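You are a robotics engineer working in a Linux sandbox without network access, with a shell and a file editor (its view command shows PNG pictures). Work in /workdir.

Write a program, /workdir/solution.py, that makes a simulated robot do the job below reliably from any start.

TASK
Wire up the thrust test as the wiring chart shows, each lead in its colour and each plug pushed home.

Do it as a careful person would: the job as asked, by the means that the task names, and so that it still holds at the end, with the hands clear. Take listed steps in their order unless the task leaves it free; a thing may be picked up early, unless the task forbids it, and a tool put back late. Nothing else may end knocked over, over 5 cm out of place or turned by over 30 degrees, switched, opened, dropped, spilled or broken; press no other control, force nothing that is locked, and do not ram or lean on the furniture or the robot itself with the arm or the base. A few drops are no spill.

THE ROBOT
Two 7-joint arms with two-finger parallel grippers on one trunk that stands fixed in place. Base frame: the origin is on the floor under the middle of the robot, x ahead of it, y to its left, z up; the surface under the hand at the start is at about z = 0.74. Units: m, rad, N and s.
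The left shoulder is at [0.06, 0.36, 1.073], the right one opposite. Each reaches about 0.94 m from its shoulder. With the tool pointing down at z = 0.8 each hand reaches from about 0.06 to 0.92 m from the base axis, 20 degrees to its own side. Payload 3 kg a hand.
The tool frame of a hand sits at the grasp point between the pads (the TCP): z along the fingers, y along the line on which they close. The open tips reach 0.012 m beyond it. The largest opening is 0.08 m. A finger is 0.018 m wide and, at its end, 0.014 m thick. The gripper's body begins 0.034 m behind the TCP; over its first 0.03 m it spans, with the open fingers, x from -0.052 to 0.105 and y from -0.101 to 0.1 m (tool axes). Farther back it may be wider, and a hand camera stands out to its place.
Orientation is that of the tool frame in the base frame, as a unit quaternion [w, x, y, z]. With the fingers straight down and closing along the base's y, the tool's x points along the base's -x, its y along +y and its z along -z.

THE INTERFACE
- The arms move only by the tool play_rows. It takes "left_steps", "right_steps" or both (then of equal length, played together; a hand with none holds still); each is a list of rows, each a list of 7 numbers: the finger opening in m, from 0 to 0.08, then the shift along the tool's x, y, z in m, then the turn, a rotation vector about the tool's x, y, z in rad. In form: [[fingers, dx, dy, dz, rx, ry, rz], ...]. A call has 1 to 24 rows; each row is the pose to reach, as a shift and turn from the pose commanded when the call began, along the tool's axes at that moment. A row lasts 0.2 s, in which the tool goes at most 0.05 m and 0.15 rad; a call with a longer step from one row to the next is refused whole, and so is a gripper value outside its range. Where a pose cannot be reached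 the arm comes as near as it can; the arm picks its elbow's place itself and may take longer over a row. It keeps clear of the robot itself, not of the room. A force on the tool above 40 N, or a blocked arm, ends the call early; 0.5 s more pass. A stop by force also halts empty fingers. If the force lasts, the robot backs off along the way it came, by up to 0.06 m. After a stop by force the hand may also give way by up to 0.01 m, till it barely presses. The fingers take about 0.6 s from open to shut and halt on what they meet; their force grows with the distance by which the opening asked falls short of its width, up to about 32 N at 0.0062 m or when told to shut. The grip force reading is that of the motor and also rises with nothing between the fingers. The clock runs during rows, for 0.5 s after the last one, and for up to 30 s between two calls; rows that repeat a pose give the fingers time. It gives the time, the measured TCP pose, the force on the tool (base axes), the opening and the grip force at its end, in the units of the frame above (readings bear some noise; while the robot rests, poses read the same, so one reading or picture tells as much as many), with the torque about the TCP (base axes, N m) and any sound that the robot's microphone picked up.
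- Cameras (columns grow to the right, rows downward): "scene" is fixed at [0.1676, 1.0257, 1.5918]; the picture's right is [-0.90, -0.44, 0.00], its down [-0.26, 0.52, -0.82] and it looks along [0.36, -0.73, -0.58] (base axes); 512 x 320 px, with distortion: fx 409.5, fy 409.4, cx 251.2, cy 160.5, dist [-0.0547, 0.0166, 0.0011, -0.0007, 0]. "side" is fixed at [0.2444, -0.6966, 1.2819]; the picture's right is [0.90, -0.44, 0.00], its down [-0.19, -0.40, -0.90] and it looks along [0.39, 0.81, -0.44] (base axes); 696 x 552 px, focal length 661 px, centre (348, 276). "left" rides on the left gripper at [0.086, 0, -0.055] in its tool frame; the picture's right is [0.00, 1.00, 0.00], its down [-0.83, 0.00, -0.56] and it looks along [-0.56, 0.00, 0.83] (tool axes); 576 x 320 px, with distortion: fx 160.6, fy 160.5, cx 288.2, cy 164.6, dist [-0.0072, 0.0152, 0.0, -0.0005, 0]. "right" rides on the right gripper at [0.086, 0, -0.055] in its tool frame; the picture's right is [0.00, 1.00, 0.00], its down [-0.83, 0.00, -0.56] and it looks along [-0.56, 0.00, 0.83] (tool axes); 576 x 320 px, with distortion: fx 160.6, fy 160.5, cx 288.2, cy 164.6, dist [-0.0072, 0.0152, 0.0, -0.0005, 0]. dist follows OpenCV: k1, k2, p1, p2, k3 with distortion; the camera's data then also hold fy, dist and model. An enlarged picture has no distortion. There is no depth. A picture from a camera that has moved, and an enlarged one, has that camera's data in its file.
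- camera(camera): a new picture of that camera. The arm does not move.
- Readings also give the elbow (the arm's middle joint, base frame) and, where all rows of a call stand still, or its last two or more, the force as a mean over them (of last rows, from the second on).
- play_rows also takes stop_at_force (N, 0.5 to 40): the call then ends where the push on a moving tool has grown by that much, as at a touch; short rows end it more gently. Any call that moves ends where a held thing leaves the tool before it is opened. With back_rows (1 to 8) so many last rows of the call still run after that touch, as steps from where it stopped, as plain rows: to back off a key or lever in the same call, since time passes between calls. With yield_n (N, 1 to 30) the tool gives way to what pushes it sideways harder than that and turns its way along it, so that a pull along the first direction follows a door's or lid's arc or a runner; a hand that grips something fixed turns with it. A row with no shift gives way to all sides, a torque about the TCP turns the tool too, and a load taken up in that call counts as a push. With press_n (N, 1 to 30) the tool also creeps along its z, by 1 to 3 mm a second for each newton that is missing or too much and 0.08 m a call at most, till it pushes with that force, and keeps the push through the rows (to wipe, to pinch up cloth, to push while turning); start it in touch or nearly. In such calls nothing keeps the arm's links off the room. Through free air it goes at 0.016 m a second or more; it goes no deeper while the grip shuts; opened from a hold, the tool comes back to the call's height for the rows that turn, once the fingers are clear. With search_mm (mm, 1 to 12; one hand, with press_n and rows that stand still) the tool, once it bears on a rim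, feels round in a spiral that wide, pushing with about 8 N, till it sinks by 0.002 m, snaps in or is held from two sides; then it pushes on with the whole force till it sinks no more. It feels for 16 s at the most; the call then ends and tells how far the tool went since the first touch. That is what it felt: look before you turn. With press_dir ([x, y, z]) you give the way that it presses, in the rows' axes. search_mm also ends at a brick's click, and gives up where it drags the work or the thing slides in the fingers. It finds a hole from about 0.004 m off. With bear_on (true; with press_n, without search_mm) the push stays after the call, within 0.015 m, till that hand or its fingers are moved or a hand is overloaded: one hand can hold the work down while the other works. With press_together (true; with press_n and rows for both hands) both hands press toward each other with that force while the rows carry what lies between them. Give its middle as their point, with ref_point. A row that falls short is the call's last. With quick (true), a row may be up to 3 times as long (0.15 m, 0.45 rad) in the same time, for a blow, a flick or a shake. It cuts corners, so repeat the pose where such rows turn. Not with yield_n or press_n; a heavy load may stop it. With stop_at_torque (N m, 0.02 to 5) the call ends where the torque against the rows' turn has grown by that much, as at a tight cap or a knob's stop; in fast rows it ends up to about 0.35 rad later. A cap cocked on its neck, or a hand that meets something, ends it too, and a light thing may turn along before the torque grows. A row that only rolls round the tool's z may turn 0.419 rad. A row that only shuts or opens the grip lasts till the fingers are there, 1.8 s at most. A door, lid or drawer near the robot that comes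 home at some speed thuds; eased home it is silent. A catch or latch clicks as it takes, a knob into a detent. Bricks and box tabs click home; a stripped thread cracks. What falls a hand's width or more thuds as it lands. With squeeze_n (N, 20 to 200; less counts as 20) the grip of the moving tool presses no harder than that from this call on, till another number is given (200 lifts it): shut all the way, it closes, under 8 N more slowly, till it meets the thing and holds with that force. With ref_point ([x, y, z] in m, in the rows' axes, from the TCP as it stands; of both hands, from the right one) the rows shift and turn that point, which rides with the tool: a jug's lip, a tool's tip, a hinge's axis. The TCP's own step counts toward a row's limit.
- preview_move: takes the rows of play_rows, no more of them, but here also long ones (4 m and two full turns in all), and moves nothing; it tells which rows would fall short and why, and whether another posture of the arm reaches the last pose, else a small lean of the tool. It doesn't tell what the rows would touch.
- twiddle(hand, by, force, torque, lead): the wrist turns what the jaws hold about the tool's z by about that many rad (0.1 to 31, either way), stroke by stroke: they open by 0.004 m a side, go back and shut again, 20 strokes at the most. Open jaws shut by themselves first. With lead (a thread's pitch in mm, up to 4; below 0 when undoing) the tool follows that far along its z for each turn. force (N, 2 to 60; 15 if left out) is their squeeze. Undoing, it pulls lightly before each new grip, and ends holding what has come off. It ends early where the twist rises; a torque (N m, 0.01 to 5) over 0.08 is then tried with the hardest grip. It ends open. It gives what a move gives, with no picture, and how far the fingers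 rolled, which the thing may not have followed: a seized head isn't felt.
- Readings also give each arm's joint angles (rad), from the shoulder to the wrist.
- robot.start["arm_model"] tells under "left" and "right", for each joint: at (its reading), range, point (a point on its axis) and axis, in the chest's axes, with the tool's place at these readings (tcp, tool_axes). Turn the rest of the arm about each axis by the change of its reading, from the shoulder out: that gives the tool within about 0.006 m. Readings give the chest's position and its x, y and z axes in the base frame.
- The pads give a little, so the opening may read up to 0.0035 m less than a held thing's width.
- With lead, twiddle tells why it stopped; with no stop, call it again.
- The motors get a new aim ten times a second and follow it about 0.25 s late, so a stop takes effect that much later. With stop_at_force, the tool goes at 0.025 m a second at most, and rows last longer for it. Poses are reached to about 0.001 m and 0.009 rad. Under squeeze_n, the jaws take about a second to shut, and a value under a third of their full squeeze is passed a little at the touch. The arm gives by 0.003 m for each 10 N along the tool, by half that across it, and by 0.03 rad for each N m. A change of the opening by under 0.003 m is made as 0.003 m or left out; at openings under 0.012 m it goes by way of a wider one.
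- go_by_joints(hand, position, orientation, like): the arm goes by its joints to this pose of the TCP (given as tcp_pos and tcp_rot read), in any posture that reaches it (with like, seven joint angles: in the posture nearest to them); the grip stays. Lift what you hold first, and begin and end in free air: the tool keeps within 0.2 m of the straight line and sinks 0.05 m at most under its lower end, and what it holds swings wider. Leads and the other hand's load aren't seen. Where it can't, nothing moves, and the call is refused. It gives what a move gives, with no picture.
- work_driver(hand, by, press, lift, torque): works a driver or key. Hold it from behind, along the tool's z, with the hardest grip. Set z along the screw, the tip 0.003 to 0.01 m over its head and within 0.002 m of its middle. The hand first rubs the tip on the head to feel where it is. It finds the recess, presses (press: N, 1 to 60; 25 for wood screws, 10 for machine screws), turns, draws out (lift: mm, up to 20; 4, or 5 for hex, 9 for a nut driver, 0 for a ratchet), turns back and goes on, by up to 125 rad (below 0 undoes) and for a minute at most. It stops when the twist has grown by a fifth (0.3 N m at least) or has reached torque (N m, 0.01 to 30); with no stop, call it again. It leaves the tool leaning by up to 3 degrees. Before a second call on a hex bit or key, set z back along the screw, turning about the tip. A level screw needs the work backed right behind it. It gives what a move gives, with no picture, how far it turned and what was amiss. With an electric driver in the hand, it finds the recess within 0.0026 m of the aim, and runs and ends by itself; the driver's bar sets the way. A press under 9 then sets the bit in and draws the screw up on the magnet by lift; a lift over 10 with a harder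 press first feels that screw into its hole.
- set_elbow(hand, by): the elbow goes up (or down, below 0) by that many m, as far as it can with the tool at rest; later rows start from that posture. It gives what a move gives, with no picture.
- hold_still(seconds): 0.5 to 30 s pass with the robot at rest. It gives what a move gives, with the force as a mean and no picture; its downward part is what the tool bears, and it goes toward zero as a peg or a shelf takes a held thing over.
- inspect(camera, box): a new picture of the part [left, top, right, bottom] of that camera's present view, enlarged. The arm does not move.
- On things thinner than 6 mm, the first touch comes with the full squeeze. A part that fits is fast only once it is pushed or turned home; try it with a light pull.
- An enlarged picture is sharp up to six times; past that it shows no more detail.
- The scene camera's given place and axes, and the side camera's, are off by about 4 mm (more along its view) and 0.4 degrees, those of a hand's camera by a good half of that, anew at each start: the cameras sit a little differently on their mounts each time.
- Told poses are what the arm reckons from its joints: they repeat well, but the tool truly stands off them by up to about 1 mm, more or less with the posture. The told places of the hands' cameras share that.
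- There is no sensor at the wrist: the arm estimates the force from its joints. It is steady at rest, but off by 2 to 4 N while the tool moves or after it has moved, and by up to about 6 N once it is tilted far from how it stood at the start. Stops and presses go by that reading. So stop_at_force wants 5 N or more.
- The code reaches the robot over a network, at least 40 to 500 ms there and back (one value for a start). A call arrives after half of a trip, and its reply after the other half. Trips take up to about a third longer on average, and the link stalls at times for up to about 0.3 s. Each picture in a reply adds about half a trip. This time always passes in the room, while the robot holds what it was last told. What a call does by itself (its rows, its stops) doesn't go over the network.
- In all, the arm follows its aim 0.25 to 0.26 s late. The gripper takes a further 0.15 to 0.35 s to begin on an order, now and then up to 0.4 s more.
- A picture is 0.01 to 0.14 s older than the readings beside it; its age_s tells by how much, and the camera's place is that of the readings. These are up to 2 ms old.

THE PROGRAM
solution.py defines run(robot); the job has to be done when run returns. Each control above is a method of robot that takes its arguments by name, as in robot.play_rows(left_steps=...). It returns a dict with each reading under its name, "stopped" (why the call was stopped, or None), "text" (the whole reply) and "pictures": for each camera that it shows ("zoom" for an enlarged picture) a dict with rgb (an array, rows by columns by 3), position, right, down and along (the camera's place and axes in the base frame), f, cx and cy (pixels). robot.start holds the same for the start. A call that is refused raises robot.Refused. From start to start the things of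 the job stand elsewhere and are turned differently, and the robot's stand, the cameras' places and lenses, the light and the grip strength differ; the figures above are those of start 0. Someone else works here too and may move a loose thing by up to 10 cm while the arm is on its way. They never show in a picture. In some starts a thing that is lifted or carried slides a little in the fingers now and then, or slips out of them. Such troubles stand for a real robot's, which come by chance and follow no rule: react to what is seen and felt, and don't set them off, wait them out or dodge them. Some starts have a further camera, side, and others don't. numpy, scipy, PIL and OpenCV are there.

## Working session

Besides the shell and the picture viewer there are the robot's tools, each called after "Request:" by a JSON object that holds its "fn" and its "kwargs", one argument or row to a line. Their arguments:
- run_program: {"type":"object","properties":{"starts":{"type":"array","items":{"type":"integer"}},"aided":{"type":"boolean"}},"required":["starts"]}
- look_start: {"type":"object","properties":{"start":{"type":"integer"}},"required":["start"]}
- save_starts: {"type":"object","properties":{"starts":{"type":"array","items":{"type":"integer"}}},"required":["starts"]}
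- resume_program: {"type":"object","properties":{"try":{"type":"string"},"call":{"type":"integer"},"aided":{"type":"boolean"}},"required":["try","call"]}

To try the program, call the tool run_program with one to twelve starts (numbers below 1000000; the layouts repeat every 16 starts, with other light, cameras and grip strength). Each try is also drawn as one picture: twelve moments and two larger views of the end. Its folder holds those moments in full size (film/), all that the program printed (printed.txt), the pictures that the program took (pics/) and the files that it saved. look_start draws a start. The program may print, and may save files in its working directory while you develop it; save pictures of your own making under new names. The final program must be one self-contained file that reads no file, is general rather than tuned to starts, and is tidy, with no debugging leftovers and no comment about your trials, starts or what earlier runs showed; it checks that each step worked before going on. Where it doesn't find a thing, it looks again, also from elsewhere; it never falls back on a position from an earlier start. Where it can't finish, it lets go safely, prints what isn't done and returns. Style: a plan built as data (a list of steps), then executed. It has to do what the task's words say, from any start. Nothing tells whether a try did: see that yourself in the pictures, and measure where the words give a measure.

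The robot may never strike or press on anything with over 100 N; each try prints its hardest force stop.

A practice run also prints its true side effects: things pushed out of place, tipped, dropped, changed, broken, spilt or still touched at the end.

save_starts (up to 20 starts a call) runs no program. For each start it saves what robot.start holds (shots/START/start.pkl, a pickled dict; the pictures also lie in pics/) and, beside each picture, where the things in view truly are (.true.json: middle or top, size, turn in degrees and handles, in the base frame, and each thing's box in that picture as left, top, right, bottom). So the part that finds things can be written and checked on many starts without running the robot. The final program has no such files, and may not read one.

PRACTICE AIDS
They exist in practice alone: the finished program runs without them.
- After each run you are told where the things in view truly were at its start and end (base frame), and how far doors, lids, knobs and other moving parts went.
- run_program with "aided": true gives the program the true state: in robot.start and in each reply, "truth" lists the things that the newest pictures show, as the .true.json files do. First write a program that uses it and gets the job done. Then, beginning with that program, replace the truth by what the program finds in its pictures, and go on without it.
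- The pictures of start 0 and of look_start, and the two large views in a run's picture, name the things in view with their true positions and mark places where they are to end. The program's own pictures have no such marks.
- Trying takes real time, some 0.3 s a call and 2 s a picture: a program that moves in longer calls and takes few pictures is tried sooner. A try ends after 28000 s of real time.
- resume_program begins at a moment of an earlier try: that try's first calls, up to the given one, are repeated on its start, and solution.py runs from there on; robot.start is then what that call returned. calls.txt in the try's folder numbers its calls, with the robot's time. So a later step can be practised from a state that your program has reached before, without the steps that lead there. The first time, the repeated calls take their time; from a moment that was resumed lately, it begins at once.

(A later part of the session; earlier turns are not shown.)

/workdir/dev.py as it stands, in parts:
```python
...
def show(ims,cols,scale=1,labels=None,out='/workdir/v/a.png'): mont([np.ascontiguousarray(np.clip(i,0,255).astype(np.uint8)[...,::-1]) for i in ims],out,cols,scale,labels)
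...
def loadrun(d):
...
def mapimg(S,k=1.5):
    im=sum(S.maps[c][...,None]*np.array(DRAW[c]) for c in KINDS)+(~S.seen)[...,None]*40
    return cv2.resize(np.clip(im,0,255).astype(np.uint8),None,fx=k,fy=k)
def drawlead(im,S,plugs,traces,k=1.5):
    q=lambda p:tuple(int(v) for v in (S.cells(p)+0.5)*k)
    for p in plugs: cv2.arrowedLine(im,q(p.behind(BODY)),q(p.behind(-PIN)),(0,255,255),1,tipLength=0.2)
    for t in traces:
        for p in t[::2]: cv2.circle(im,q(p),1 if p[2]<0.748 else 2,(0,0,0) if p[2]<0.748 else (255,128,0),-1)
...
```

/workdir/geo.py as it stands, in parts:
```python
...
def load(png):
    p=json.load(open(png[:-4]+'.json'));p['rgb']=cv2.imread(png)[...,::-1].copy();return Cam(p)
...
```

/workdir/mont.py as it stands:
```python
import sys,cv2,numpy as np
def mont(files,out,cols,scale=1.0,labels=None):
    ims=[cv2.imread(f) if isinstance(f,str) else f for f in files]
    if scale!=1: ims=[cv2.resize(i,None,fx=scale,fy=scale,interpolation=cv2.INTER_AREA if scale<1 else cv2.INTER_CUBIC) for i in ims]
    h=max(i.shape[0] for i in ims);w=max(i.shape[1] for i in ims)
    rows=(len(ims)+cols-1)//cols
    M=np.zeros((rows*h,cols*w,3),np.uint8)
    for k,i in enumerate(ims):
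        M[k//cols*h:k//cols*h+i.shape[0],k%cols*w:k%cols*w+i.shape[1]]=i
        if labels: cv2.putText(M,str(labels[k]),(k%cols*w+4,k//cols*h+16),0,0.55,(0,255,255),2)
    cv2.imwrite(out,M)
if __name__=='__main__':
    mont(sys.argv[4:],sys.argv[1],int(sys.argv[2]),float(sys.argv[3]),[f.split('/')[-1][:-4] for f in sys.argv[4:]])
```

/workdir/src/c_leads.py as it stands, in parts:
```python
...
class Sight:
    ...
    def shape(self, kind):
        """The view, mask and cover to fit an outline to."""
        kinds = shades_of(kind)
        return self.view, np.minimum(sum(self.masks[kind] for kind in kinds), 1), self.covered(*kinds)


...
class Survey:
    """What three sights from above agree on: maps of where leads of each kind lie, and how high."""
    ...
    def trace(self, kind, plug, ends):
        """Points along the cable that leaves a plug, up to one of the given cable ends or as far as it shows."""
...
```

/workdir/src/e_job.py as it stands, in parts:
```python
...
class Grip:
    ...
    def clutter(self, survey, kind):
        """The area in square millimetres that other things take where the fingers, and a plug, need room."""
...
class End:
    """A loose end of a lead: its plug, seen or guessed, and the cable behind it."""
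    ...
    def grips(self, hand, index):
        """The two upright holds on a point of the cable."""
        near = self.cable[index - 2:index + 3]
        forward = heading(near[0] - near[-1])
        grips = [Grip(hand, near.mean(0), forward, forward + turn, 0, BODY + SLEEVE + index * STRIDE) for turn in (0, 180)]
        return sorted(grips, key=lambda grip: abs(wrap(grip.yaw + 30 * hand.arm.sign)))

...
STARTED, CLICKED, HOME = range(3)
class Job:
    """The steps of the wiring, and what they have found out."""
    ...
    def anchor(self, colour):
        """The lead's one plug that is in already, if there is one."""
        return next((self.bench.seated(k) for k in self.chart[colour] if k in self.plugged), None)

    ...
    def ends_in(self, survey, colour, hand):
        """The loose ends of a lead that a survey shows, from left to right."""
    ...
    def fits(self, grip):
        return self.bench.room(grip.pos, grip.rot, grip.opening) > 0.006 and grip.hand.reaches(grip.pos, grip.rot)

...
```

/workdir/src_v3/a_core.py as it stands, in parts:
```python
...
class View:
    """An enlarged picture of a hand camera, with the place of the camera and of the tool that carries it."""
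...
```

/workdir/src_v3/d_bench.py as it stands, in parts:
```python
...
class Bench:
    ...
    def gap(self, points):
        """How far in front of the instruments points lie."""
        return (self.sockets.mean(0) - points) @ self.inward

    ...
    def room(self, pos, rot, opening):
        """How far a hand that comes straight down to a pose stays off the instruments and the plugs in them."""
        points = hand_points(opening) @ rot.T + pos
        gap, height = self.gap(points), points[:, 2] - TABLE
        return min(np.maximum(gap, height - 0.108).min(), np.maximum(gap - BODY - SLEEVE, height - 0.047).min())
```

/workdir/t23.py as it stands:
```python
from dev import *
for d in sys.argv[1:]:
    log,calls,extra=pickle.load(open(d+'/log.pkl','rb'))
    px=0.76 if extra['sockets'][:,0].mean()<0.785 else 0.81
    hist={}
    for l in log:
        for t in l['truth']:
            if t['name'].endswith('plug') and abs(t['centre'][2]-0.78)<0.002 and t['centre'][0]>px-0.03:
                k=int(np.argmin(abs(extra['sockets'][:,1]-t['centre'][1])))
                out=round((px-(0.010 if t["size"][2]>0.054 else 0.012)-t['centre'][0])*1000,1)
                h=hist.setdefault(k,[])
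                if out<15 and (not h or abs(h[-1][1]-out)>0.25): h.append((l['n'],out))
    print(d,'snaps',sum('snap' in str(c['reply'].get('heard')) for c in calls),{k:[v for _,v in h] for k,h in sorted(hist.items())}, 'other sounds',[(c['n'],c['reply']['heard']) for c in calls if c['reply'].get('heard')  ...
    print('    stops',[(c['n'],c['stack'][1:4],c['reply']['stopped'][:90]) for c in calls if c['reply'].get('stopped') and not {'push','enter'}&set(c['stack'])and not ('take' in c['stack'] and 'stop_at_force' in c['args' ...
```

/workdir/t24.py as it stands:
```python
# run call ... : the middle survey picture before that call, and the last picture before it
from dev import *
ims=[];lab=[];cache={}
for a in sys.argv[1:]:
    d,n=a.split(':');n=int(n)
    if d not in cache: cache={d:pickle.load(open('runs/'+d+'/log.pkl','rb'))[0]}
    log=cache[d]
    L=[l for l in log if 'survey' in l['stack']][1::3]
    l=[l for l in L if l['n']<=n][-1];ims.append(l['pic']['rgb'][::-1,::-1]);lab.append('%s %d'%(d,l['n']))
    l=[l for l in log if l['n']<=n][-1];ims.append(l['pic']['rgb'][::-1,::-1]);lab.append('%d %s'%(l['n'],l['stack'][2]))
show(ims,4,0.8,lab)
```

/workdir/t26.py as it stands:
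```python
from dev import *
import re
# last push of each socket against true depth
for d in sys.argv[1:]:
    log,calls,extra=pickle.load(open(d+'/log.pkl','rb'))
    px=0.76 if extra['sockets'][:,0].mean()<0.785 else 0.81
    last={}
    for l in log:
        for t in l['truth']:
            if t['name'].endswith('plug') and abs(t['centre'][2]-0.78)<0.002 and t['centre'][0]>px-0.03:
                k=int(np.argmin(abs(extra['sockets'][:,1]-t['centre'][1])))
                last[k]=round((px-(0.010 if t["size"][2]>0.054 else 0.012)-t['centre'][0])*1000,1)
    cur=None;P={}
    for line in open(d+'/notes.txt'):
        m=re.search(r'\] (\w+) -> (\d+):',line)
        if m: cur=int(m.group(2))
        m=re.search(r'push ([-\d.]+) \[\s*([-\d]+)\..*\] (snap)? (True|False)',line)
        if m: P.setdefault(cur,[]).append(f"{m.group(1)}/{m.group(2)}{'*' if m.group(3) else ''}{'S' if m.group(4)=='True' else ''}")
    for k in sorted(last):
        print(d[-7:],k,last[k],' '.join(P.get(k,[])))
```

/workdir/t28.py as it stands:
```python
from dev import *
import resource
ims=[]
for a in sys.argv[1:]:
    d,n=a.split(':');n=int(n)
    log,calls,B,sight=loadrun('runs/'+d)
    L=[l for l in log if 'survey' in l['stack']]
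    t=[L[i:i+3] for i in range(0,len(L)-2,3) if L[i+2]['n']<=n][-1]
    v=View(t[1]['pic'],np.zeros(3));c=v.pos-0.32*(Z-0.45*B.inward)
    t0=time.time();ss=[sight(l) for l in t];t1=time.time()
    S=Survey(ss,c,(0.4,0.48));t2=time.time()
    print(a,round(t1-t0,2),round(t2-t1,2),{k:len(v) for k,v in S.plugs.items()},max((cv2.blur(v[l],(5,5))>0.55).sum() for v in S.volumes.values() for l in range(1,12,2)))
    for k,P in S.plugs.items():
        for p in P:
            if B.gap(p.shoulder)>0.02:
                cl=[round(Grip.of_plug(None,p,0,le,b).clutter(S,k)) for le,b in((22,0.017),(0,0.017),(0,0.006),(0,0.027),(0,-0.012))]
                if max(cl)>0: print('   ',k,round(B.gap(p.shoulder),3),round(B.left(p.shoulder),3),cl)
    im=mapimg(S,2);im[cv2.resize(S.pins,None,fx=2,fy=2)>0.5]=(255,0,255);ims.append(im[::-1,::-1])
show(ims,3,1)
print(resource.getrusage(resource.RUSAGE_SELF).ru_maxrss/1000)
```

```bash
cd /workdir && sed -n '/green ->/,$p' runs/016_start22/notes.txt | grep -v "seat " | cut -c1-150 | tail -52 | head -42; python3 t24.py 016_start24:906 016_start22:900 016_start22:1000; cp v/a.png v/b.png;  python3 t28.py 016_start24:906 016_start22:900 016_start22:1000; python3 -c "
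import cv2,numpy as np
a=cv2.imread('v/a.png');b=cv2.imread('v/b.png');w=max(a.shape[1],b.shape[1])
p=lambda i:np.pad(i,((0,0),(0,w-i.shape[1]),(0,0)))
cv2.imwrite('v/a.png',np.vstack([p(b),p(a)]))"
```

```text
[723 1286s] Setback: the hand met something on its way down to the green lead.
[730 1292s] green -> 5: gap 0.049 left 0.036 yaw -31 z 0.746 clutter 166.5
[730 1292s]    rearrange behind 0.186 clutter 97 cost 4.55 by [-0.016 -0.063 -0.007] turn 9 -> gap 0.081 left -0.014 yaw -22
[733 1301s] Setback: the hand met something on its way down to the green lead.
[740 1308s] green -> 5: gap 0.049 left 0.035 yaw -32 z 0.747 clutter 184.5
[740 1308s]    rearrange behind 0.194 clutter 50 cost 3.62 by [-0.014 -0.064 -0.007] turn 9 -> gap 0.080 left -0.015 yaw -23
[743 1317s] Setback: the hand met something on its way down to the green lead.
[804 1369s] green -> 5: gap 0.050 left 0.035 yaw -31 z 0.747 clutter 202.5
[804 1369s]    rearrange behind 0.186 clutter 70 cost 5.20 by [-0.015 -0.063 -0.007] turn 9 -> gap 0.081 left -0.014 yaw -22
[807 1378s] Setback: the hand met something on its way down to the green lead.
[814 1385s] green -> 5: gap 0.049 left 0.035 yaw -32 z 0.747 clutter 200.25
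[814 1385s]    rearrange behind 0.194 clutter 47 cost 4.15 by [-0.014 -0.064 -0.007] turn 9 -> gap 0.080 left -0.015 yaw -23
[817 1394s] Setback: the hand met something on its way down to the green lead.
[824 1400s] green -> 5: gap 0.049 left 0.035 yaw -31 z 0.746 clutter 186.870849609375
[824 1400s]    rearrange behind 0.194 clutter 45 cost 4.06 by [-0.013 -0.064 -0.007] turn 9 -> gap 0.079 left -0.015 yaw -22
[827 1409s] Setback: the hand met something on its way down to the green lead.
[834 1416s] green -> 5: gap 0.050 left 0.035 yaw -32 z 0.747 clutter 222.75
[834 1416s]    rearrange behind 0.194 clutter 38 cost 4.58 by [-0.013 -0.064 -0.007] turn 9 -> gap 0.080 left -0.015 yaw -23
[837 1425s] Setback: the hand met something on its way down to the green lead.
[844 1432s] green -> 5: gap 0.049 left 0.035 yaw -31 z 0.747 clutter 182.25
[844 1432s]    rearrange behind 0.186 clutter 79 cost 5.36 by [-0.016 -0.063 -0.007] turn 9 -> gap 0.081 left -0.014 yaw -21
[847 1442s] Setback: the hand met something on its way down to the green lead.
[854 1449s] green -> 5: gap 0.050 left 0.035 yaw -31 z 0.747 clutter 182.25
[854 1449s]    rearrange behind 0.194 clutter 36 cost 5.14 by [-0.013 -0.064 -0.007] turn 9 -> gap 0.080 left -0.015 yaw -23
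[857 1458s] Setback: the hand met something on its way down to the green lead.
[918 1507s] green -> 5: gap 0.049 left 0.035 yaw -31 z 0.747 clutter 171.0
[918 1507s]    rearrange behind 0.186 clutter 94 cost 6.31 by [-0.023 -0.092 -0.007] turn 12 -> gap 0.095 left -0.039 yaw -19
[921 1515s] Setback: the hand met something on its way down to the green lead.
[928 1523s] green -> 5: gap 0.049 left 0.035 yaw -31 z 0.747 clutter 213.75
[928 1523s]    rearrange behind 0.194 clutter 43 cost 5.85 by [-0.013 -0.064 -0.007] turn 9 -> gap 0.080 left -0.015 yaw -22
[931 1533s] Setback: the hand met something on its way down to the green lead.
[938 1540s] green -> 5: gap 0.049 left 0.035 yaw -31 z 0.747 clutter 175.5
[938 1540s]    rearrange behind 0.186 clutter 88 cost 6.76 by [-0.016 -0.063 -0.007] turn 9 -> gap 0.082 left -0.014 yaw -21
[941 1549s] Setback: the hand met something on its way down to the green lead.
[948 1556s] green -> 5: gap 0.049 left 0.035 yaw -31 z 0.747 clutter 234.0
[948 1556s]    rearrange behind 0.194 clutter 47 cost 6.56 by [-0.013 -0.064 -0.007] turn 9 -> gap 0.080 left -0.015 yaw -22
[951 1565s] Setback: the hand met something on its way down to the green lead.
[958 1573s] green -> 5: gap 0.049 left 0.035 yaw -30 z 0.747 clutter 166.5
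[958 1573s]    rearrange behind 0.194 clutter 45 cost 7.11 by [-0.013 -0.064 -0.007] turn 9 -> gap 0.080 left -0.015 yaw -21
[961 1582s] Setback: the hand met something on its way down to the green lead.
[968 1590s] green -> 5: gap 0.050 left 0.035 yaw -31 z 0.748 clutter 213.75
[968 1590s]    rearrange behind 0.138 clutter 110 cost 4.03 by [-0.069 -0.066 -0.016] turn 0 -> gap 0.117 left -0.032 yaw -31
016_start24:906 0.35 1.19 {'red': 0, 'yellow': 0, 'green': 1, 'blue': 0, 'black': 0, 'pale': 0} 310
    green 0.045 0.042 [257, 218, 227, 115, 88]
016_start22:900 0.33 0.91 {'red': 0, 'yellow': 0, 'green': 1, 'blue': 0, 'black': 0, 'pale': 0} 250
    green 0.05 0.035 [180, 137, 158, 47, 142]
016_start22:1000 0.33 0.88 {'red': 0, 'yellow': 0, 'green': 1, 'blue': 0, 'black': 0, 'pale': 0} 329
    green 0.155 -0.035 [0, 0, 0, 0, 50]
630.532
```

View /workdir/v/a.png

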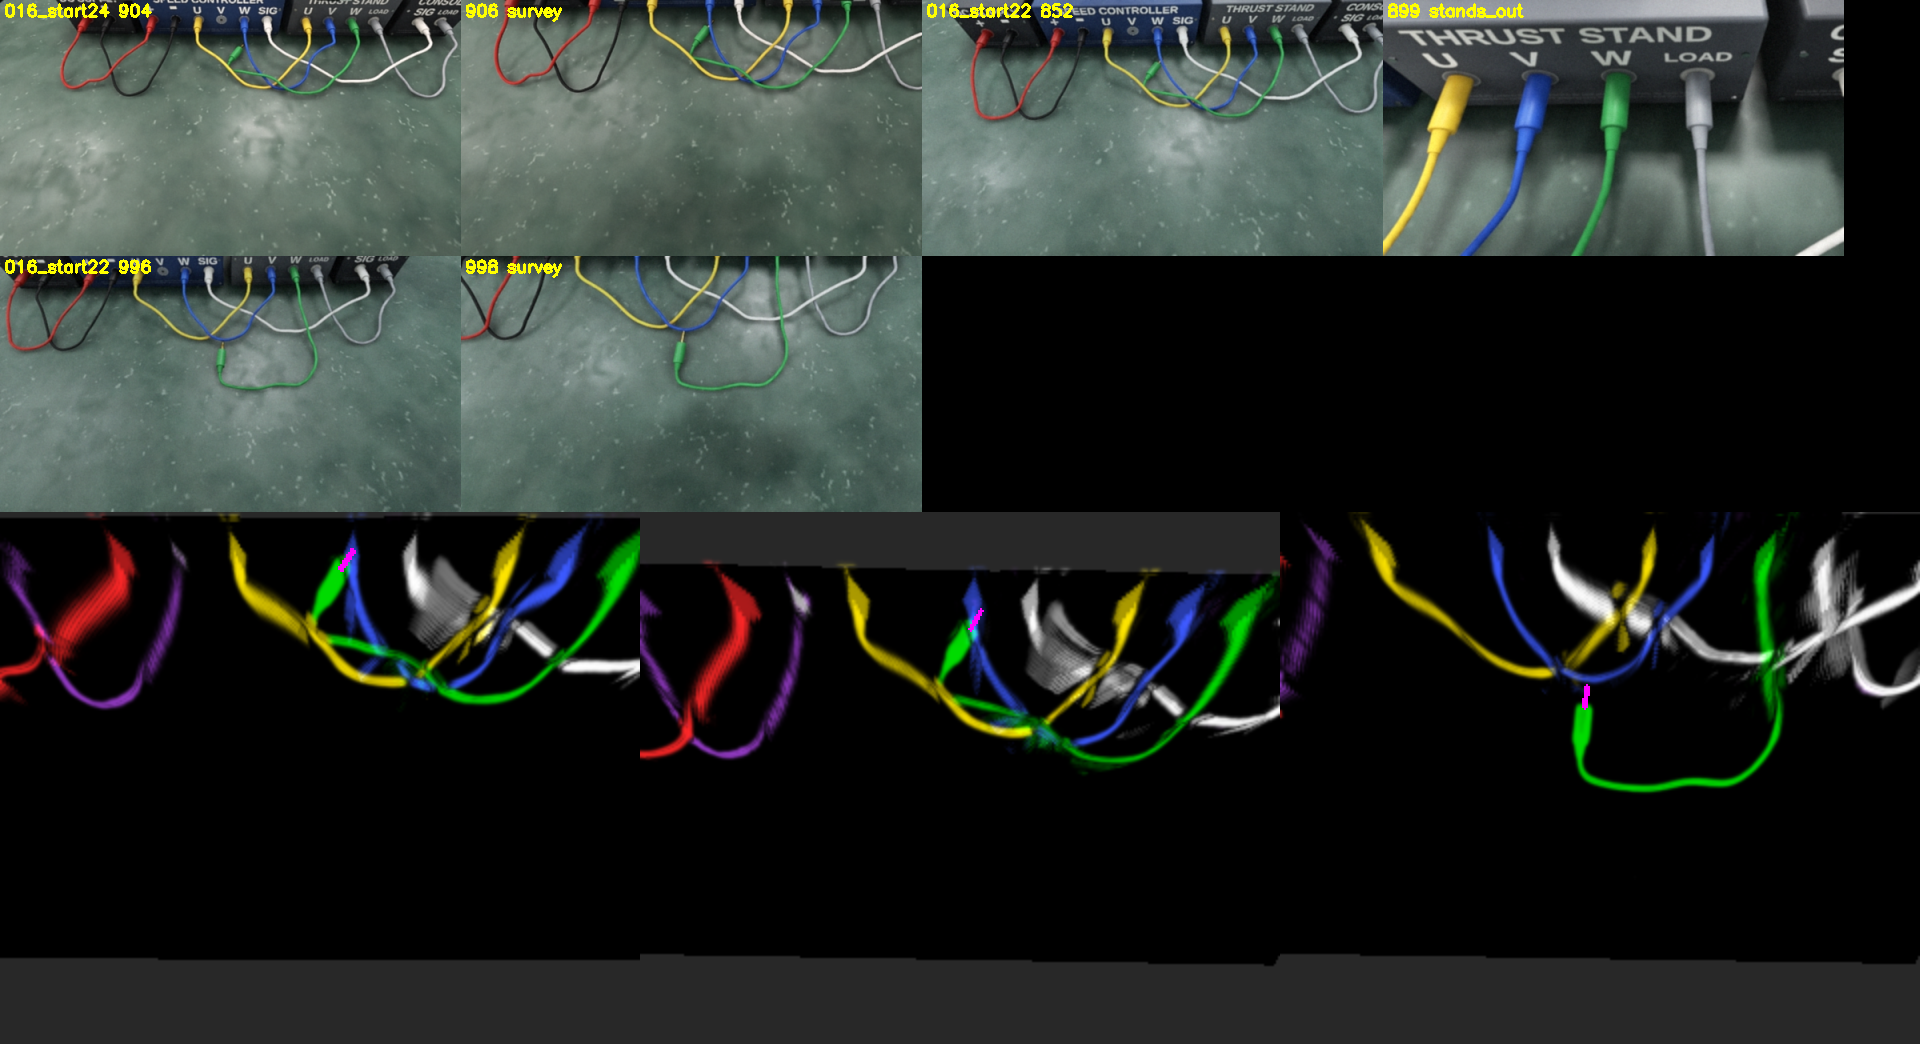

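```bash
cd /workdir && ls shots | tr '\n' ' '; cat > replay.py <<'EOF'
from dev import *
class R:
    start=pickle.load(open('/workdir/shots/0/start.pkl','rb'));Refused=KeyError
def job_at(d,n,plugged):
    log,calls,B,sight=loadrun('runs/'+d)
    L=[l for l in log if 'survey' in l['stack']]
    t=[L[i:i+3] for i in range(0,len(L)-2,3) if L[i+2]['n']<=n][-1]
    v=View(t[1]['pic'],np.zeros(3));c=v.pos-0.32*(Z-0.45*B.inward)
    S=Survey([sight(l) for l in t],c,(0.4,0.48))
    J=Job(R);J.bench=B
    J.chart=dict(red=(0,2),black=(1,3),yellow=(4,8),green=(5,10),blue=(6,9),white=(7,12),grey=(11,13))
    J.plugged={k:HOME for k in plugged};J.aims={h:{k:B.sockets[k] for k in range(14) if B.sockets[k][1]*h.arm.sign>-0.07} for h in J.hands}
    J.white_above={h:0.95 for h in J.hands}
    return J,S
EOF
cat > t29.py <<'EOF'
from replay import *
ims=[]
for d,n in(('016_start24',899),('016_start24',906),('016_start22',852)):
    J,S=job_at(d,n,[k for k in range(14) if k!=5]);B=J.bench
    end=J.ends_in(S,'green',J.left)[0]
    tr=S.trace('green',J.anchor('green'),[])
    print(d,len(end.cable),len(tr))
    im=mapimg(S,2);drawlead(im,S,[end.plug],[end.cable],2);ims.append(im[::-1,::-1][:300])
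    im=mapimg(S,2);drawlead(im,S,[],[tr],2);ims.append(im[::-1,::-1][:300])
    e=End(end.plug,tr[::-1])
    for i in range(3,len(tr)-3,3):
        g=e.grips(J.left,i)
        print(i,'gap %.3f z %.3f yaw %.0f'%(B.gap(g[0].point),g[0].point[2],g[0].yaw),'clutter %.0f'%g[0].clutter(S,'green'),[round(B.room(q.pos,q.rot,q.opening),3) for q in g],[J.fits(q) for q in g])
show(ims,2,1.3)
EOF
python3 t29.py
```

```text
0 1 10 11 12 13 14 15 2 3 4 5 6 7 8 9 Traceback (most recent call last):
  File "/workdir/t29.py", line 5, in <module>
    end=J.ends_in(S,'green',J.left)[0]
        ~~~~~~~~~~~~~~~~~~~~~~~~~~~^^^
IndexError: list index out of range
```

View /workdir/v/a.png

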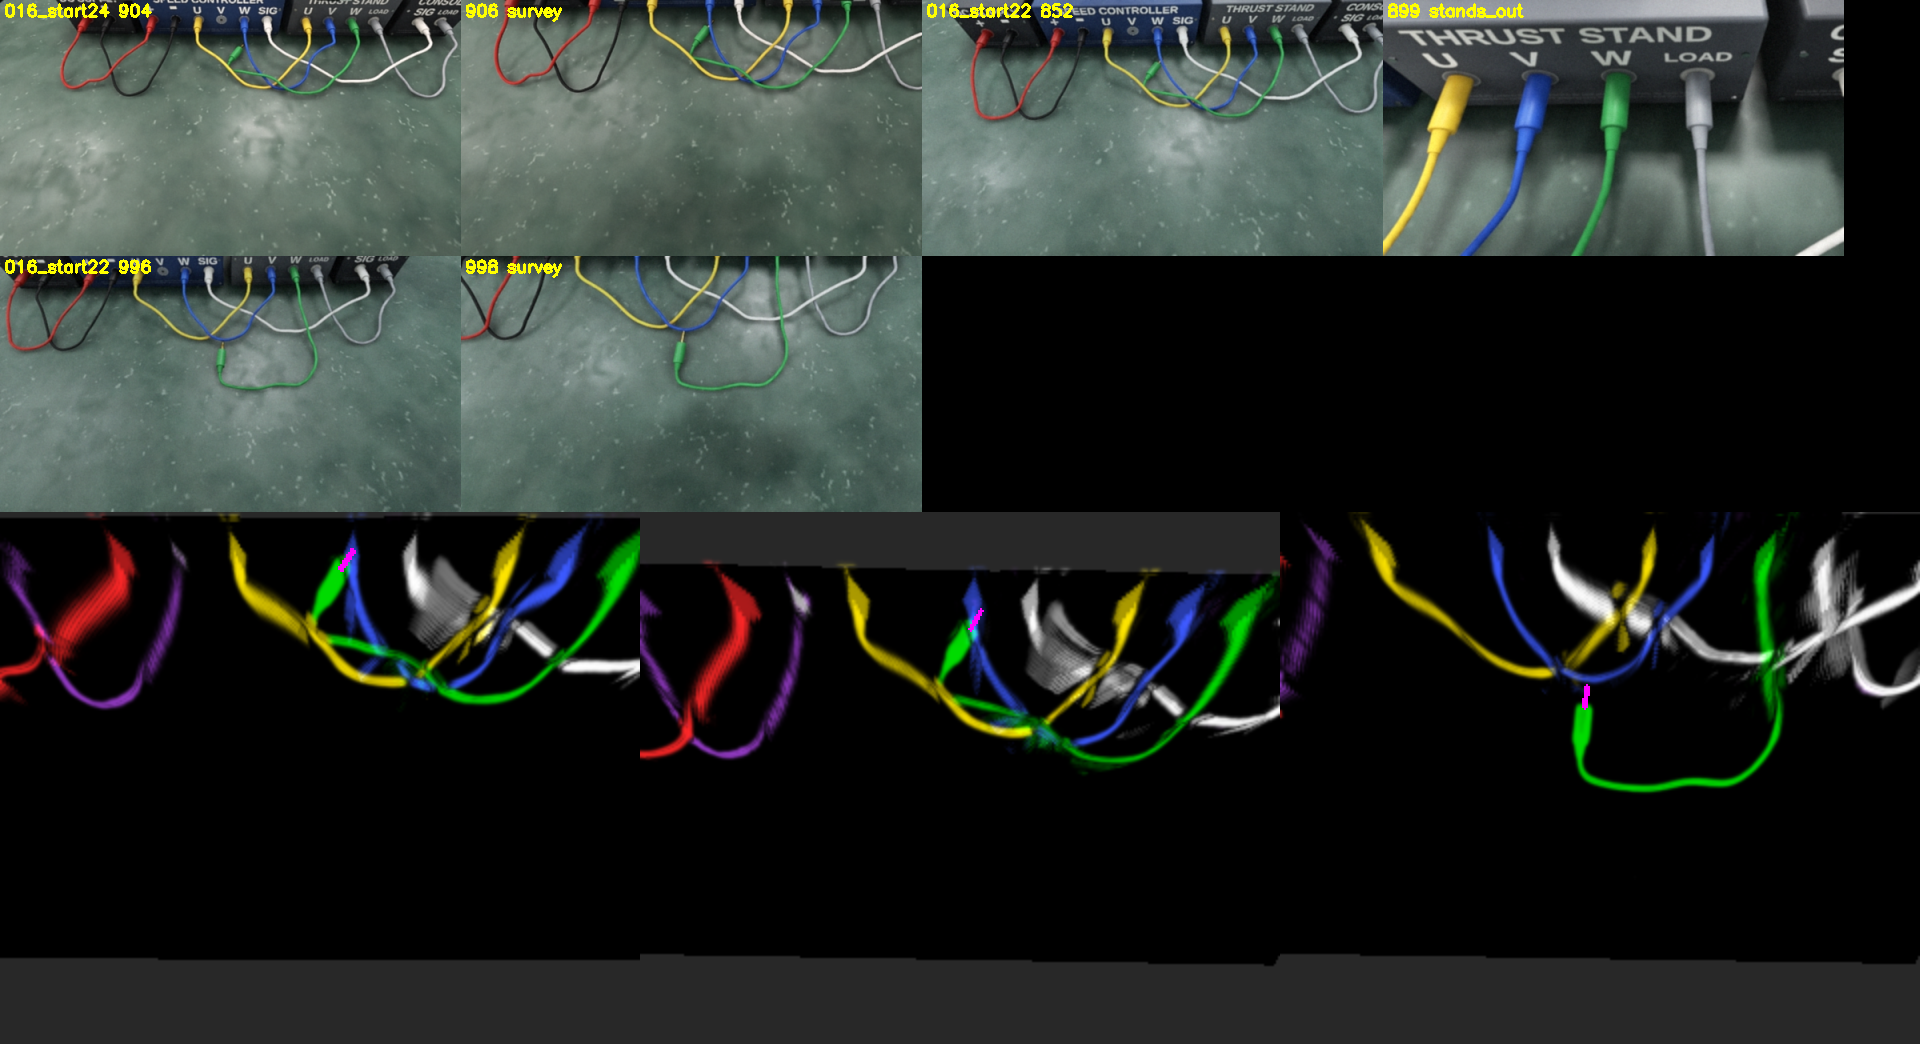

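```bash
cd /workdir && sed -i "s/end=J.ends_in(S,'green',J.left)\[0\]/end=(J.ends_in(S,'green',J.left)+[End(B.seated(5),np.zeros((0,3)))])[0]/" t29.py && python3 t29.py
```

```text
016_start24 0 61
3 gap 0.117 z 0.754 yaw 248 clutter 279 [np.float64(0.006), np.float64(0.006)] [np.False_, np.False_]
6 gap 0.123 z 0.747 yaw 55 clutter 306 [np.float64(-0.001), np.float64(-0.001)] [np.False_, np.False_]
9 gap 0.130 z 0.747 yaw 50 clutter 151 [np.float64(-0.001), np.float64(-0.001)] [np.False_, np.False_]
12 gap 0.137 z 0.747 yaw 243 clutter 128 [np.float64(-0.001), np.float64(-0.001)] [np.False_, np.False_]
15 gap 0.141 z 0.747 yaw 255 clutter 180 [np.float64(-0.001), np.float64(-0.001)] [np.False_, np.False_]
18 gap 0.144 z 0.747 yaw 265 clutter 124 [np.float64(0.003), np.float64(0.003)] [np.False_, np.False_]
21 gap 0.143 z 0.747 yaw 276 clutter 45 [np.float64(0.002), np.float64(0.002)] [np.False_, np.False_]
24 gap 0.141 z 0.747 yaw 288 clutter 0 [np.float64(-0.001), np.float64(-0.001)] [np.False_, np.False_]
27 gap 0.136 z 0.747 yaw 300 clutter 0 [np.float64(-0.001), np.float64(-0.001)] [np.False_, np.False_]
30 gap 0.128 z 0.746 yaw 317 clutter 14 [np.float64(0.003), np.float64(0.003)] [np.False_, np.False_]
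33 gap 0.119 z 0.746 yaw 318 clutter 115 [np.float64(-0.001), np.float64(-0.001)] [np.False_, np.False_]
36 gap 0.111 z 0.748 yaw 303 clutter 158 [np.float64(-0.0), np.float64(-0.0)] [np.False_, np.False_]
39 gap 0.107 z 0.755 yaw 289 clutter 162 [np.float64(0.001), np.float64(0.001)] [np.False_, np.False_]
42 gap 0.100 z 0.761 yaw 316 clutter 81 [np.float64(0.008), np.float64(0.008)] [True, True]
45 gap 0.091 z 0.764 yaw 322 clutter 0 [np.float64(0.005), np.float64(-0.004)] [np.False_, np.False_]
48 gap 0.082 z 0.767 yaw 323 clutter 0 [np.float64(-0.004), np.float64(-0.008)] [np.False_, np.False_]
51 gap 0.072 z 0.770 yaw 325 clutter 0 [np.float64(-0.011), np.float64(-0.018)] [np.False_, np.False_]
54 gap 0.061 z 0.773 yaw 340 clutter 0 [np.float64(-0.001), np.float64(-0.021)] [np.False_, np.False_]
57 gap 0.050 z 0.774 yaw 349 clutter 0 [np.float64(-0.008), np.float64(-0.02)] [np.False_, np.False_]
016_start24 84 89
3 gap 0.050 z 0.743 yaw -24 clutter 251 [np.float64(-0.02), np.float64(-0.046)] [np.False_, np.False_]
6 gap 0.060 z 0.743 yaw -29 clutter 158 [np.float64(-0.016), np.float64(-0.033)] [np.False_, np.False_]
9 gap 0.071 z 0.745 yaw -21 clutter 72 [np.float64(-0.001), np.float64(-0.028)] [np.False_, np.False_]
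12 gap 0.082 z 0.747 yaw 7 clutter 266 [np.float64(0.007), np.float64(-0.024)] [True, np.False_]
15 gap 0.093 z 0.746 yaw 43 clutter 230 [np.float64(-0.001), np.float64(-0.001)] [np.False_, np.False_]
18 gap 0.098 z 0.745 yaw 258 clutter 266 [np.float64(-0.007), np.float64(-0.007)] [np.False_, np.False_]
21 gap 0.101 z 0.746 yaw 253 clutter 340 [np.float64(-0.005), np.float64(-0.005)] [np.False_, np.False_]
24 gap 0.104 z 0.747 yaw 254 clutter 333 [np.float64(-0.001), np.float64(-0.001)] [np.False_, np.False_]
27 gap 0.107 z 0.747 yaw 257 clutter 216 [np.float64(-0.001), np.float64(-0.001)] [np.False_, np.False_]
30 gap 0.110 z 0.747 yaw 252 clutter 189 [np.float64(-0.001), np.float64(-0.001)] [np.False_, np.False_]
33 gap 0.115 z 0.747 yaw 240 clutter 225 [np.float64(-0.001), np.float64(-0.001)] [np.False_, np.False_]
36 gap 0.122 z 0.747 yaw 42 clutter 261 [np.float64(-0.001), np.float64(-0.001)] [np.False_, np.False_]
39 gap 0.131 z 0.746 yaw 47 clutter 124 [np.float64(0.002), np.float64(0.002)] [np.False_, np.False_]
42 gap 0.137 z 0.746 yaw 248 clutter 112 [np.float64(-0.001), np.float64(-0.001)] [np.False_, np.False_]
45 gap 0.141 z 0.746 yaw 259 clutter 135 [np.float64(-0.001), np.float64(-0.001)] [np.False_, np.False_]
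48 gap 0.142 z 0.745 yaw 270 clutter 74 [np.float64(0.003), np.float64(0.003)] [np.False_, np.False_]
51 gap 0.141 z 0.745 yaw 277 clutter 20 [np.float64(0.0), np.float64(0.0)] [np.False_, np.False_]
54 gap 0.139 z 0.746 yaw 287 clutter 0 [np.float64(-0.001), np.float64(-0.001)] [np.False_, np.False_]
57 gap 0.134 z 0.746 yaw 301 clutter 0 [np.float64(-0.001), np.float64(-0.001)] [np.False_, np.False_]
60 gap 0.127 z 0.747 yaw 312 clutter 2 [np.float64(-0.001), np.float64(-0.001)] [np.False_, np.False_]
63 gap 0.119 z 0.752 yaw 311 clutter 227 [np.float64(0.004), np.float64(0.004)] [np.False_, np.False_]
66 gap 0.111 z 0.762 yaw 308 clutter 331 [np.float64(0.012), np.float64(0.012)] [True, True]
69 gap 0.103 z 0.762 yaw 315 clutter 171 [np.float64(0.01), np.float64(0.01)] [True, True]
72 gap 0.094 z 0.764 yaw 320 clutter 18 [np.float64(0.006), np.float64(0.001)] [np.False_, np.False_]
75 gap 0.085 z 0.768 yaw 324 clutter 0 [np.float64(0.0), np.float64(-0.007)] [np.False_, np.False_]
78 gap 0.075 z 0.771 yaw 326 clutter 0 [np.float64(-0.007), np.float64(-0.016)] [np.False_, np.False_]
81 gap 0.065 z 0.774 yaw 334 clutter 38 [np.float64(-0.007), np.float64(-0.02)] [np.False_, np.False_]
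84 gap 0.054 z 0.777 yaw 341 clutter 90 [np.float64(-0.009), np.float64(-0.017)] [np.False_, np.False_]
016_start22 78 89
3 gap 0.055 z 0.745 yaw -21 clutter 191 [np.float64(-0.008), np.float64(-0.042)] [np.False_, np.False_]
6 gap 0.066 z 0.743 yaw -25 clutter 90 [np.float64(-0.004), np.float64(-0.029)] [np.False_, np.False_]
9 gap 0.077 z 0.745 yaw -26 clutter 7 [np.float64(-0.001), np.float64(-0.026)] [np.False_, np.False_]
12 gap 0.088 z 0.746 yaw 7 clutter 182 [np.float64(0.011), np.float64(-0.019)] [True, np.False_]
15 gap 0.098 z 0.745 yaw 45 clutter 162 [np.float64(-0.001), np.float64(-0.001)] [np.False_, np.False_]
18 gap 0.104 z 0.746 yaw 252 clutter 169 [np.float64(-0.002), np.float64(-0.002)] [np.False_, np.False_]
21 gap 0.107 z 0.747 yaw 256 clutter 220 [np.float64(-0.001), np.float64(-0.001)] [np.False_, np.False_]
24 gap 0.110 z 0.747 yaw 256 clutter 313 [np.float64(-0.001), np.float64(-0.001)] [np.False_, np.False_]
27 gap 0.113 z 0.747 yaw 253 clutter 268 [np.float64(-0.001), np.float64(-0.001)] [np.False_, np.False_]
30 gap 0.117 z 0.747 yaw 249 clutter 146 [np.float64(-0.001), np.float64(-0.001)] [np.False_, np.False_]
33 gap 0.121 z 0.747 yaw 242 clutter 178 [np.float64(-0.001), np.float64(-0.001)] [np.False_, np.False_]
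36 gap 0.128 z 0.747 yaw 48 clutter 108 [np.float64(-0.001), np.float64(-0.001)] [np.False_, np.False_]
39 gap 0.136 z 0.747 yaw 51 clutter 74 [np.float64(0.003), np.float64(0.003)] [np.False_, np.False_]
42 gap 0.142 z 0.747 yaw 243 clutter 117 [np.float64(0.003), np.float64(0.003)] [np.False_, np.False_]
45 gap 0.146 z 0.747 yaw 262 clutter 128 [np.float64(0.005), np.float64(0.005)] [np.False_, np.False_]
48 gap 0.147 z 0.747 yaw 267 clutter 68 [np.float64(0.007), np.float64(0.007)] [True, False]
51 gap 0.146 z 0.747 yaw 280 clutter 20 [np.float64(0.004), np.float64(0.004)] [np.False_, np.False_]
54 gap 0.143 z 0.747 yaw 291 clutter 0 [np.float64(0.002), np.float64(0.002)] [np.False_, np.False_]
57 gap 0.137 z 0.747 yaw 301 clutter 0 [np.float64(0.0), np.float64(0.0)] [np.False_, np.False_]
60 gap 0.130 z 0.747 yaw 313 clutter 0 [np.float64(0.002), np.float64(0.002)] [np.False_, np.False_]
63 gap 0.121 z 0.750 yaw 317 clutter 146 [np.float64(0.002), np.float64(0.002)] [np.False_, np.False_]
66 gap 0.112 z 0.759 yaw 311 clutter 254 [np.float64(0.011), np.float64(0.011)] [True, True]
69 gap 0.104 z 0.763 yaw 320 clutter 184 [np.float64(0.015), np.float64(0.01)] [True, True]
72 gap 0.094 z 0.766 yaw 324 clutter 14 [np.float64(0.011), np.float64(-0.003)] [True, np.False_]
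75 gap 0.084 z 0.769 yaw 331 clutter 0 [np.float64(0.01), np.float64(-0.01)] [True, np.False_]
78 gap 0.073 z 0.772 yaw 331 clutter 0 [np.float64(-0.001), np.float64(-0.021)] [np.False_, np.False_]
81 gap 0.062 z 0.776 yaw 338 clutter 2 [np.float64(-0.003), np.float64(-0.018)] [np.False_, np.False_]
84 gap 0.051 z 0.778 yaw 344 clutter 40 [np.float64(-0.008), np.float64(-0.016)] [np.False_, np.False_]
```

```bash
cd /workdir && python3 t23.py runs/016_* | cut -c1-700; python3 t26.py runs/016_start29 runs/016_start25 runs/016_start26; grep -c "EXP hide" runs/016_*/notes.txt | tr '\n' ' '; grep -h -A3 "EXP hide" runs/016_*/notes.txt | cut -c1-150 | head -50
```

```text
runs/016_start19 snaps 14 {0: [0.0], 1: [0.0], 2: [0.0], 3: [0.0], 4: [0.0], 5: [0.0], 7: [0.0], 8: [0.0], 10: [0.0], 12: [6.0, 0.0]} other sounds []
    stops [(709, ['go', 'lay_down', 'rearrange'], 'stopped in row 1 (left hand): the force on the tool changed by as much as was asked; the c')]
runs/016_start22 snaps 14 {0: [0.0], 1: [0.0], 2: [0.0], 3: [0.0], 4: [0.0], 5: [0.0], 7: [0.0], 8: [0.0], 10: [0.0], 12: [3.0, 0.0]} other sounds []
    stops []
runs/016_start24 snaps 13 {0: [0.0], 1: [0.0], 2: [0.0], 3: [0.0], 4: [0.0], 7: [0.0], 8: [0.0], 10: [0.0], 12: [0.0]} other sounds []
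    stops [(561, ['go', 'lay_down', 'rearrange'], 'stopped in row 1 (left hand): the force on the tool changed by as much as was asked; the c'), (673, ['go', 'lay_down', 'rearrange'], 'stopped in row 1 (left hand): the force on the tool changed by as much as was asked; the c')]
runs/016_start25 snaps 14 {0: [0.0], 1: [0.0], 2: [0.0], 3: [0.0], 4: [0.0], 5: [0.0], 7: [0.0], 8: [0.0], 10: [0.0], 12: [0.0]} other sounds []
    stops []
runs/016_start26 snaps 14 {0: [0.0], 1: [0.0], 2: [0.0], 3: [0.0], 4: [0.0], 5: [0.0], 7: [0.0], 8: [0.0], 10: [0.0], 12: [2.0, 0.0]} other sounds [(531, 'thud')]
    stops [(257, ['go', 'lay_down', 'rearrange'], 'stopped in row 1 (right hand): the force on the tool changed by as much as was asked; the '), (864, ['go', 'lay_down', 'rearrange'], 'stopped in row 1 (left hand): the force on the tool changed by as much as was asked; the c')]
runs/016_start27 snaps 14 {0: [0.0], 1: [0.0], 2: [0.0], 3: [0.0], 4: [0.0], 5: [0.0], 7: [0.0], 8: [0.0], 10: [0.0], 12: [1.0]} other sounds []
    stops [(521, ['go', 'carry', 'rearrange'], 'stopped in row 2 (right hand): the force on the tool changed by as much as was asked; the '), (522, ['go', 'lay_down', 'rearrange'], 'stopped in row 1 (right hand): the force on the tool changed by as much as was asked; the ')]
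runs/016_start28 snaps 14 {0: [0.0], 1: [0.0], 2: [0.0], 3: [0.0], 4: [0.0], 5: [0.0], 7: [0.0], 8: [0.0], 10: [0.0], 12: [0.0]} other sounds []
    stops []
runs/016_start29 snaps 14 {0: [0.0], 1: [0.0], 2: [0.0], 3: [0.0], 4: [0.0], 5: [0.0], 7: [0.0], 8: [0.0], 10: [0.0], 12: [0.0]} other sounds []
    stops []
start29 0 0.0 1.5/-10* 1.0/-30*
start29 1 0.0 5.1/1S 3.3/2S 0.6/-22*
start29 2 0.0 2.6/6S 0.4/-14* 0.1/-2*S
start29 3 0.0 0.5/-8* -0.1/-12*
start29 4 0.0 2.4/-15 0.3/-34* -0.2/-2*S
start29 5 0.0 2.3/-15* 1.2/-34*
start29 7 0.0 1.6/-15 -0.3/-28* -5.6/-36*
start29 8 0.0 5.2/1S 2.2/2S 0.3/-23*
start29 10 0.0 1.7/-10* 1.5/-31*
start29 12 0.0 2.7/2*S 2.4/-22* -3.4/-34*
start25 0 0.0 3.1/-20 -1.0/-33* -5.6/-38*
start25 1 0.0 0.5/-13 -1.5/-14* -1.5/-33*
start25 2 0.0 1.0/-22* 0.9/-40*
start25 3 0.0 2.6/-19 -1.0/-30* -6.3/-35*
start25 4 0.0 4.2/-20 -0.6/-33* -0.7/-7*S
start25 5 0.0 3.7/-18 -0.9/-33* -6.5/-38*
start25 7 0.0 1.4/-13* -0.5/-28*
start25 8 0.0 1.7/-15* 0.8/-32*
start25 10 0.0 0.2/-10* 0.1/-18*
start25 12 0.0 1.5/-14* 0.6/-31*
start26 0 0.0 0.9/-9* -0.1/-13*
start26 1 0.0 1.6/-14* -0.4/-32*
start26 2 0.0 3.6/-15 -0.8/-30* -7.6/-5*S
start26 3 0.0 2.8/0S 1.0/-18* -3.6/-32*
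start26 4 0.0 2.1/-13 -1.3/-26* -5.3/-34*
start26 5 0.0 1.1/-10* 0.1/-28*
start26 7 0.0 -0.2/-10* -0.5/-15*
start26 8 0.0 2.4/-11* 1.2/-30*
start26 10 0.0 0.9/-10* 0.8/-16*
start26 12 0.0 4.0/1S 3.9/-1S 0.2/-26 2.4/-15* -0.8/-29*
runs/016_start19/notes.txt:2 runs/016_start22/notes.txt:1 runs/016_start24/notes.txt:3 runs/016_start25/notes.txt:6 runs/016_start26/notes.txt:2 runs/016_start27/notes.txt:2 runs/016_start28/notes.txt:3 runs/016_start29/notes.txt:1 [201 333s] EXP hide grey
[205 336s]    seat pale out 0.0 share 0.00 [0.0, 0.0, 0.0, 0.0, 0.0]
[209 339s]    seat pale out 0.0 share 0.00 [0.0, 0.0, 0.0, 0.0, 0.0]
[213 343s]    seat pale out 0.0 share 0.00 [0.0, 0.0, 0.0, 0.0, 0.0]
--
[639 1216s] EXP hide red
[643 1220s]    seat red out 0.0 share 0.00 [0.0, 0.0, 0.0, 0.0, 0.0]
[647 1223s]    seat red out 0.0 share 0.00 [0.0, 0.0, 0.0, 0.0, 0.0]
[651 1226s]    seat red out 0.0 share 0.00 [0.0, 0.0, 0.0, 0.0, 0.0]
--
[625 1138s] EXP hide green
[630 1145s]    seat green out 0.0 share 0.00 [0.0, 0.0, 0.0, 0.0, 0.0]
[634 1148s]    seat green out 0.0 share 0.00 [0.0, 0.0, 0.0, 0.0, 0.0]
[638 1152s]    seat green out 0.0 share 0.00 [0.0, 0.0, 0.0, 0.0, 0.0]
--
[395 793s] EXP hide yellow
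[400 801s]    seat yellow out 0.0 share 0.00 [0.0, 0.0, 0.0, 0.0, 0.0]
[404 805s]    seat yellow out 0.0 share 0.00 [0.0, 0.0, 0.0, 0.0, 0.0]
[408 810s]    seat yellow out 0.0 share 0.00 [0.0, 0.0, 0.0, 0.0, 0.0]
--
[695 1431s] EXP hide red
[699 1435s]    seat red out 0.0 share 0.00 [0.0, 0.0, 0.0, 0.0, 0.0]
[703 1439s]    seat red out 0.0 share 0.00 [0.0, 0.0, 0.0, 0.0, 0.0]
[707 1443s]    seat red out 0.0 share 0.00 [0.0, 0.0, 0.0, 0.0, 0.0]
--
[872 1814s] EXP hide green
[876 1818s]    seat green out 0.0 share 0.00 [0.0, 0.0, 0.0, 0.0, 0.0]
[880 1822s]    seat green out 0.0 share 0.00 [0.0, 0.0, 0.0, 0.0, 0.0]
[884 1825s]    seat green out 0.0 share 0.00 [0.0, 0.0, 0.0, 0.0, 0.0]
--
[174 262s] EXP hide grey
[178 265s]    seat pale out 0.0 share 0.00 [0.0, 0.0, 0.0, 0.0, 0.0]
[182 268s]    seat pale out 0.0 share 0.00 [0.0, 0.0, 0.0, 0.0, 0.0]
[186 271s]    seat pale out 0.0 share 0.00 [0.0, 0.0, 0.0, 0.0, 0.0]
--
[274 421s] EXP hide white
[279 427s]    seat pale out 0.0 share 0.00 [0.0, 0.0, 0.0, 0.0, 0.0]
[283 429s]    seat pale out 0.0 share 0.00 [0.0, 0.0, 0.0, 0.0, 0.0]
[287 434s]    seat pale out 0.0 share 0.00 [0.0, 0.0, 0.0, 0.0, 0.0]
--
[378 611s] EXP hide yellow
[383 618s]    seat yellow out 0.0 share 0.00 [0.0, 0.0, 0.0, 0.0, 0.0]
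[387 620s]    seat yellow out 0.0 share 0.00 [0.0, 0.0, 0.0, 0.0, 0.0]
[391 623s]    seat yellow out 0.0 share 0.00 [0.0, 0.0, 0.0, 0.0, 0.0]
--
[539 906s] EXP hide blue
[543 909s]    seat blue out 0.0 share 0.00 [0.0, 0.0, 0.0, 0.0, 0.0]
[547 911s]    seat blue out 0.0 share 0.00 [0.0, 0.0, 0.0, 0.0, 0.0]
[551 915s]    seat blue out 0.0 share 0.00 [0.0, 0.0, 0.0, 0.0, 0.0]
--
```

```bash
cd /workdir && cat > t30.py <<'EOF'
import pickle,sys,numpy as np
for d in sys.argv[1:]:
    log,calls,_=pickle.load(open(d+'/log.pkl','rb'))
    for i,c in enumerate(calls):
        r=c['reply']
        if ('lay_down' in c['stack'] and r.get('stopped')) or (r.get('heard') and r['heard']!='snap'):
            s='left' if 'left_steps' in c['args'] else 'right'
            p=calls[i-1]['reply']
            print(d[-7:],c['n'],c['stack'][1:4],'from z',p[s+'_tcp_pos'][2],'to',r[s+'_tcp_pos'][2],'f',p[s+'_ft_force'],r[s+'_ft_force'],'w',r[s+'_grip_width'],r.get('heard'))
EOF
python3 t30.py runs/016_* runs/015_start15; sed -n '/\[5[0-3][0-9] /p' runs/016_start26/notes.txt | cut -c1-150
```

```text
start19 709 ['go', 'lay_down', 'rearrange'] from z 0.768 to 0.7652 f [1.0, 1.5, 0.5] [2.3, 1.5, 0.6] w 0.0032 None
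start24 561 ['go', 'lay_down', 'rearrange'] from z 0.7679 to 0.7651 f [3.5, -1.4, -0.8] [1.4, -1.5, 2.6] w 0.0032 None
start24 673 ['go', 'lay_down', 'rearrange'] from z 0.7686 to 0.7648 f [1.0, -0.3, 1.7] [1.8, 0.0, 1.5] w 0.0028 None
start26 257 ['go', 'lay_down', 'rearrange'] from z 0.7681 to 0.7653 f [1.5, -1.4, 0.3] [1.3, -1.3, -0.5] w 0.0028 None
start26 531 ['survey', 'locate', 'locate'] from z 1.0499 to 1.0501 f [1.2, -0.8, 1.5] [1.2, -2.2, 0.1] w 0.08 thud
start26 864 ['go', 'lay_down', 'rearrange'] from z 0.7684 to 0.7651 f [0.5, -0.8, -0.7] [0.6, -1.8, -0.6] w 0.0028 None
start27 522 ['go', 'lay_down', 'rearrange'] from z 0.7747 to 0.7618 f [3.9, -0.5, 0.2] [3.7, -0.6, 0.2] w 0.003 None
start15 438 ['go', 'lay_down', 'rearrange'] from z 0.8059 to 0.7606 f [-0.4, -2.6, -0.3] [-0.7, -1.5, 1.6] w 0.012 None
[502 882s] yellow -> 4: gap 0.095 left 0.042 yaw 29 z 0.746 clutter 58.5
[502 882s]    rearrange behind 0.027 clutter 9 cost 0.25 by [-0.008  0.071 -0.008] turn -45 -> gap 0.100 left 0.100 yaw 0
[507 890s]    close 0.40
[521 916s] yellow -> 4: gap 0.110 left 0.094 yaw 32 z 0.740 clutter 132.75
[521 916s]    rearrange behind 0.194 clutter 0 cost 1.87 by [ 0.053 -0.079 -0.006] turn 21 -> gap 0.119 left 0.024 yaw 53
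[536 945s] yellow -> 4: gap 0.133 left 0.091 yaw 44 z 0.746 clutter 2.2763671875
```

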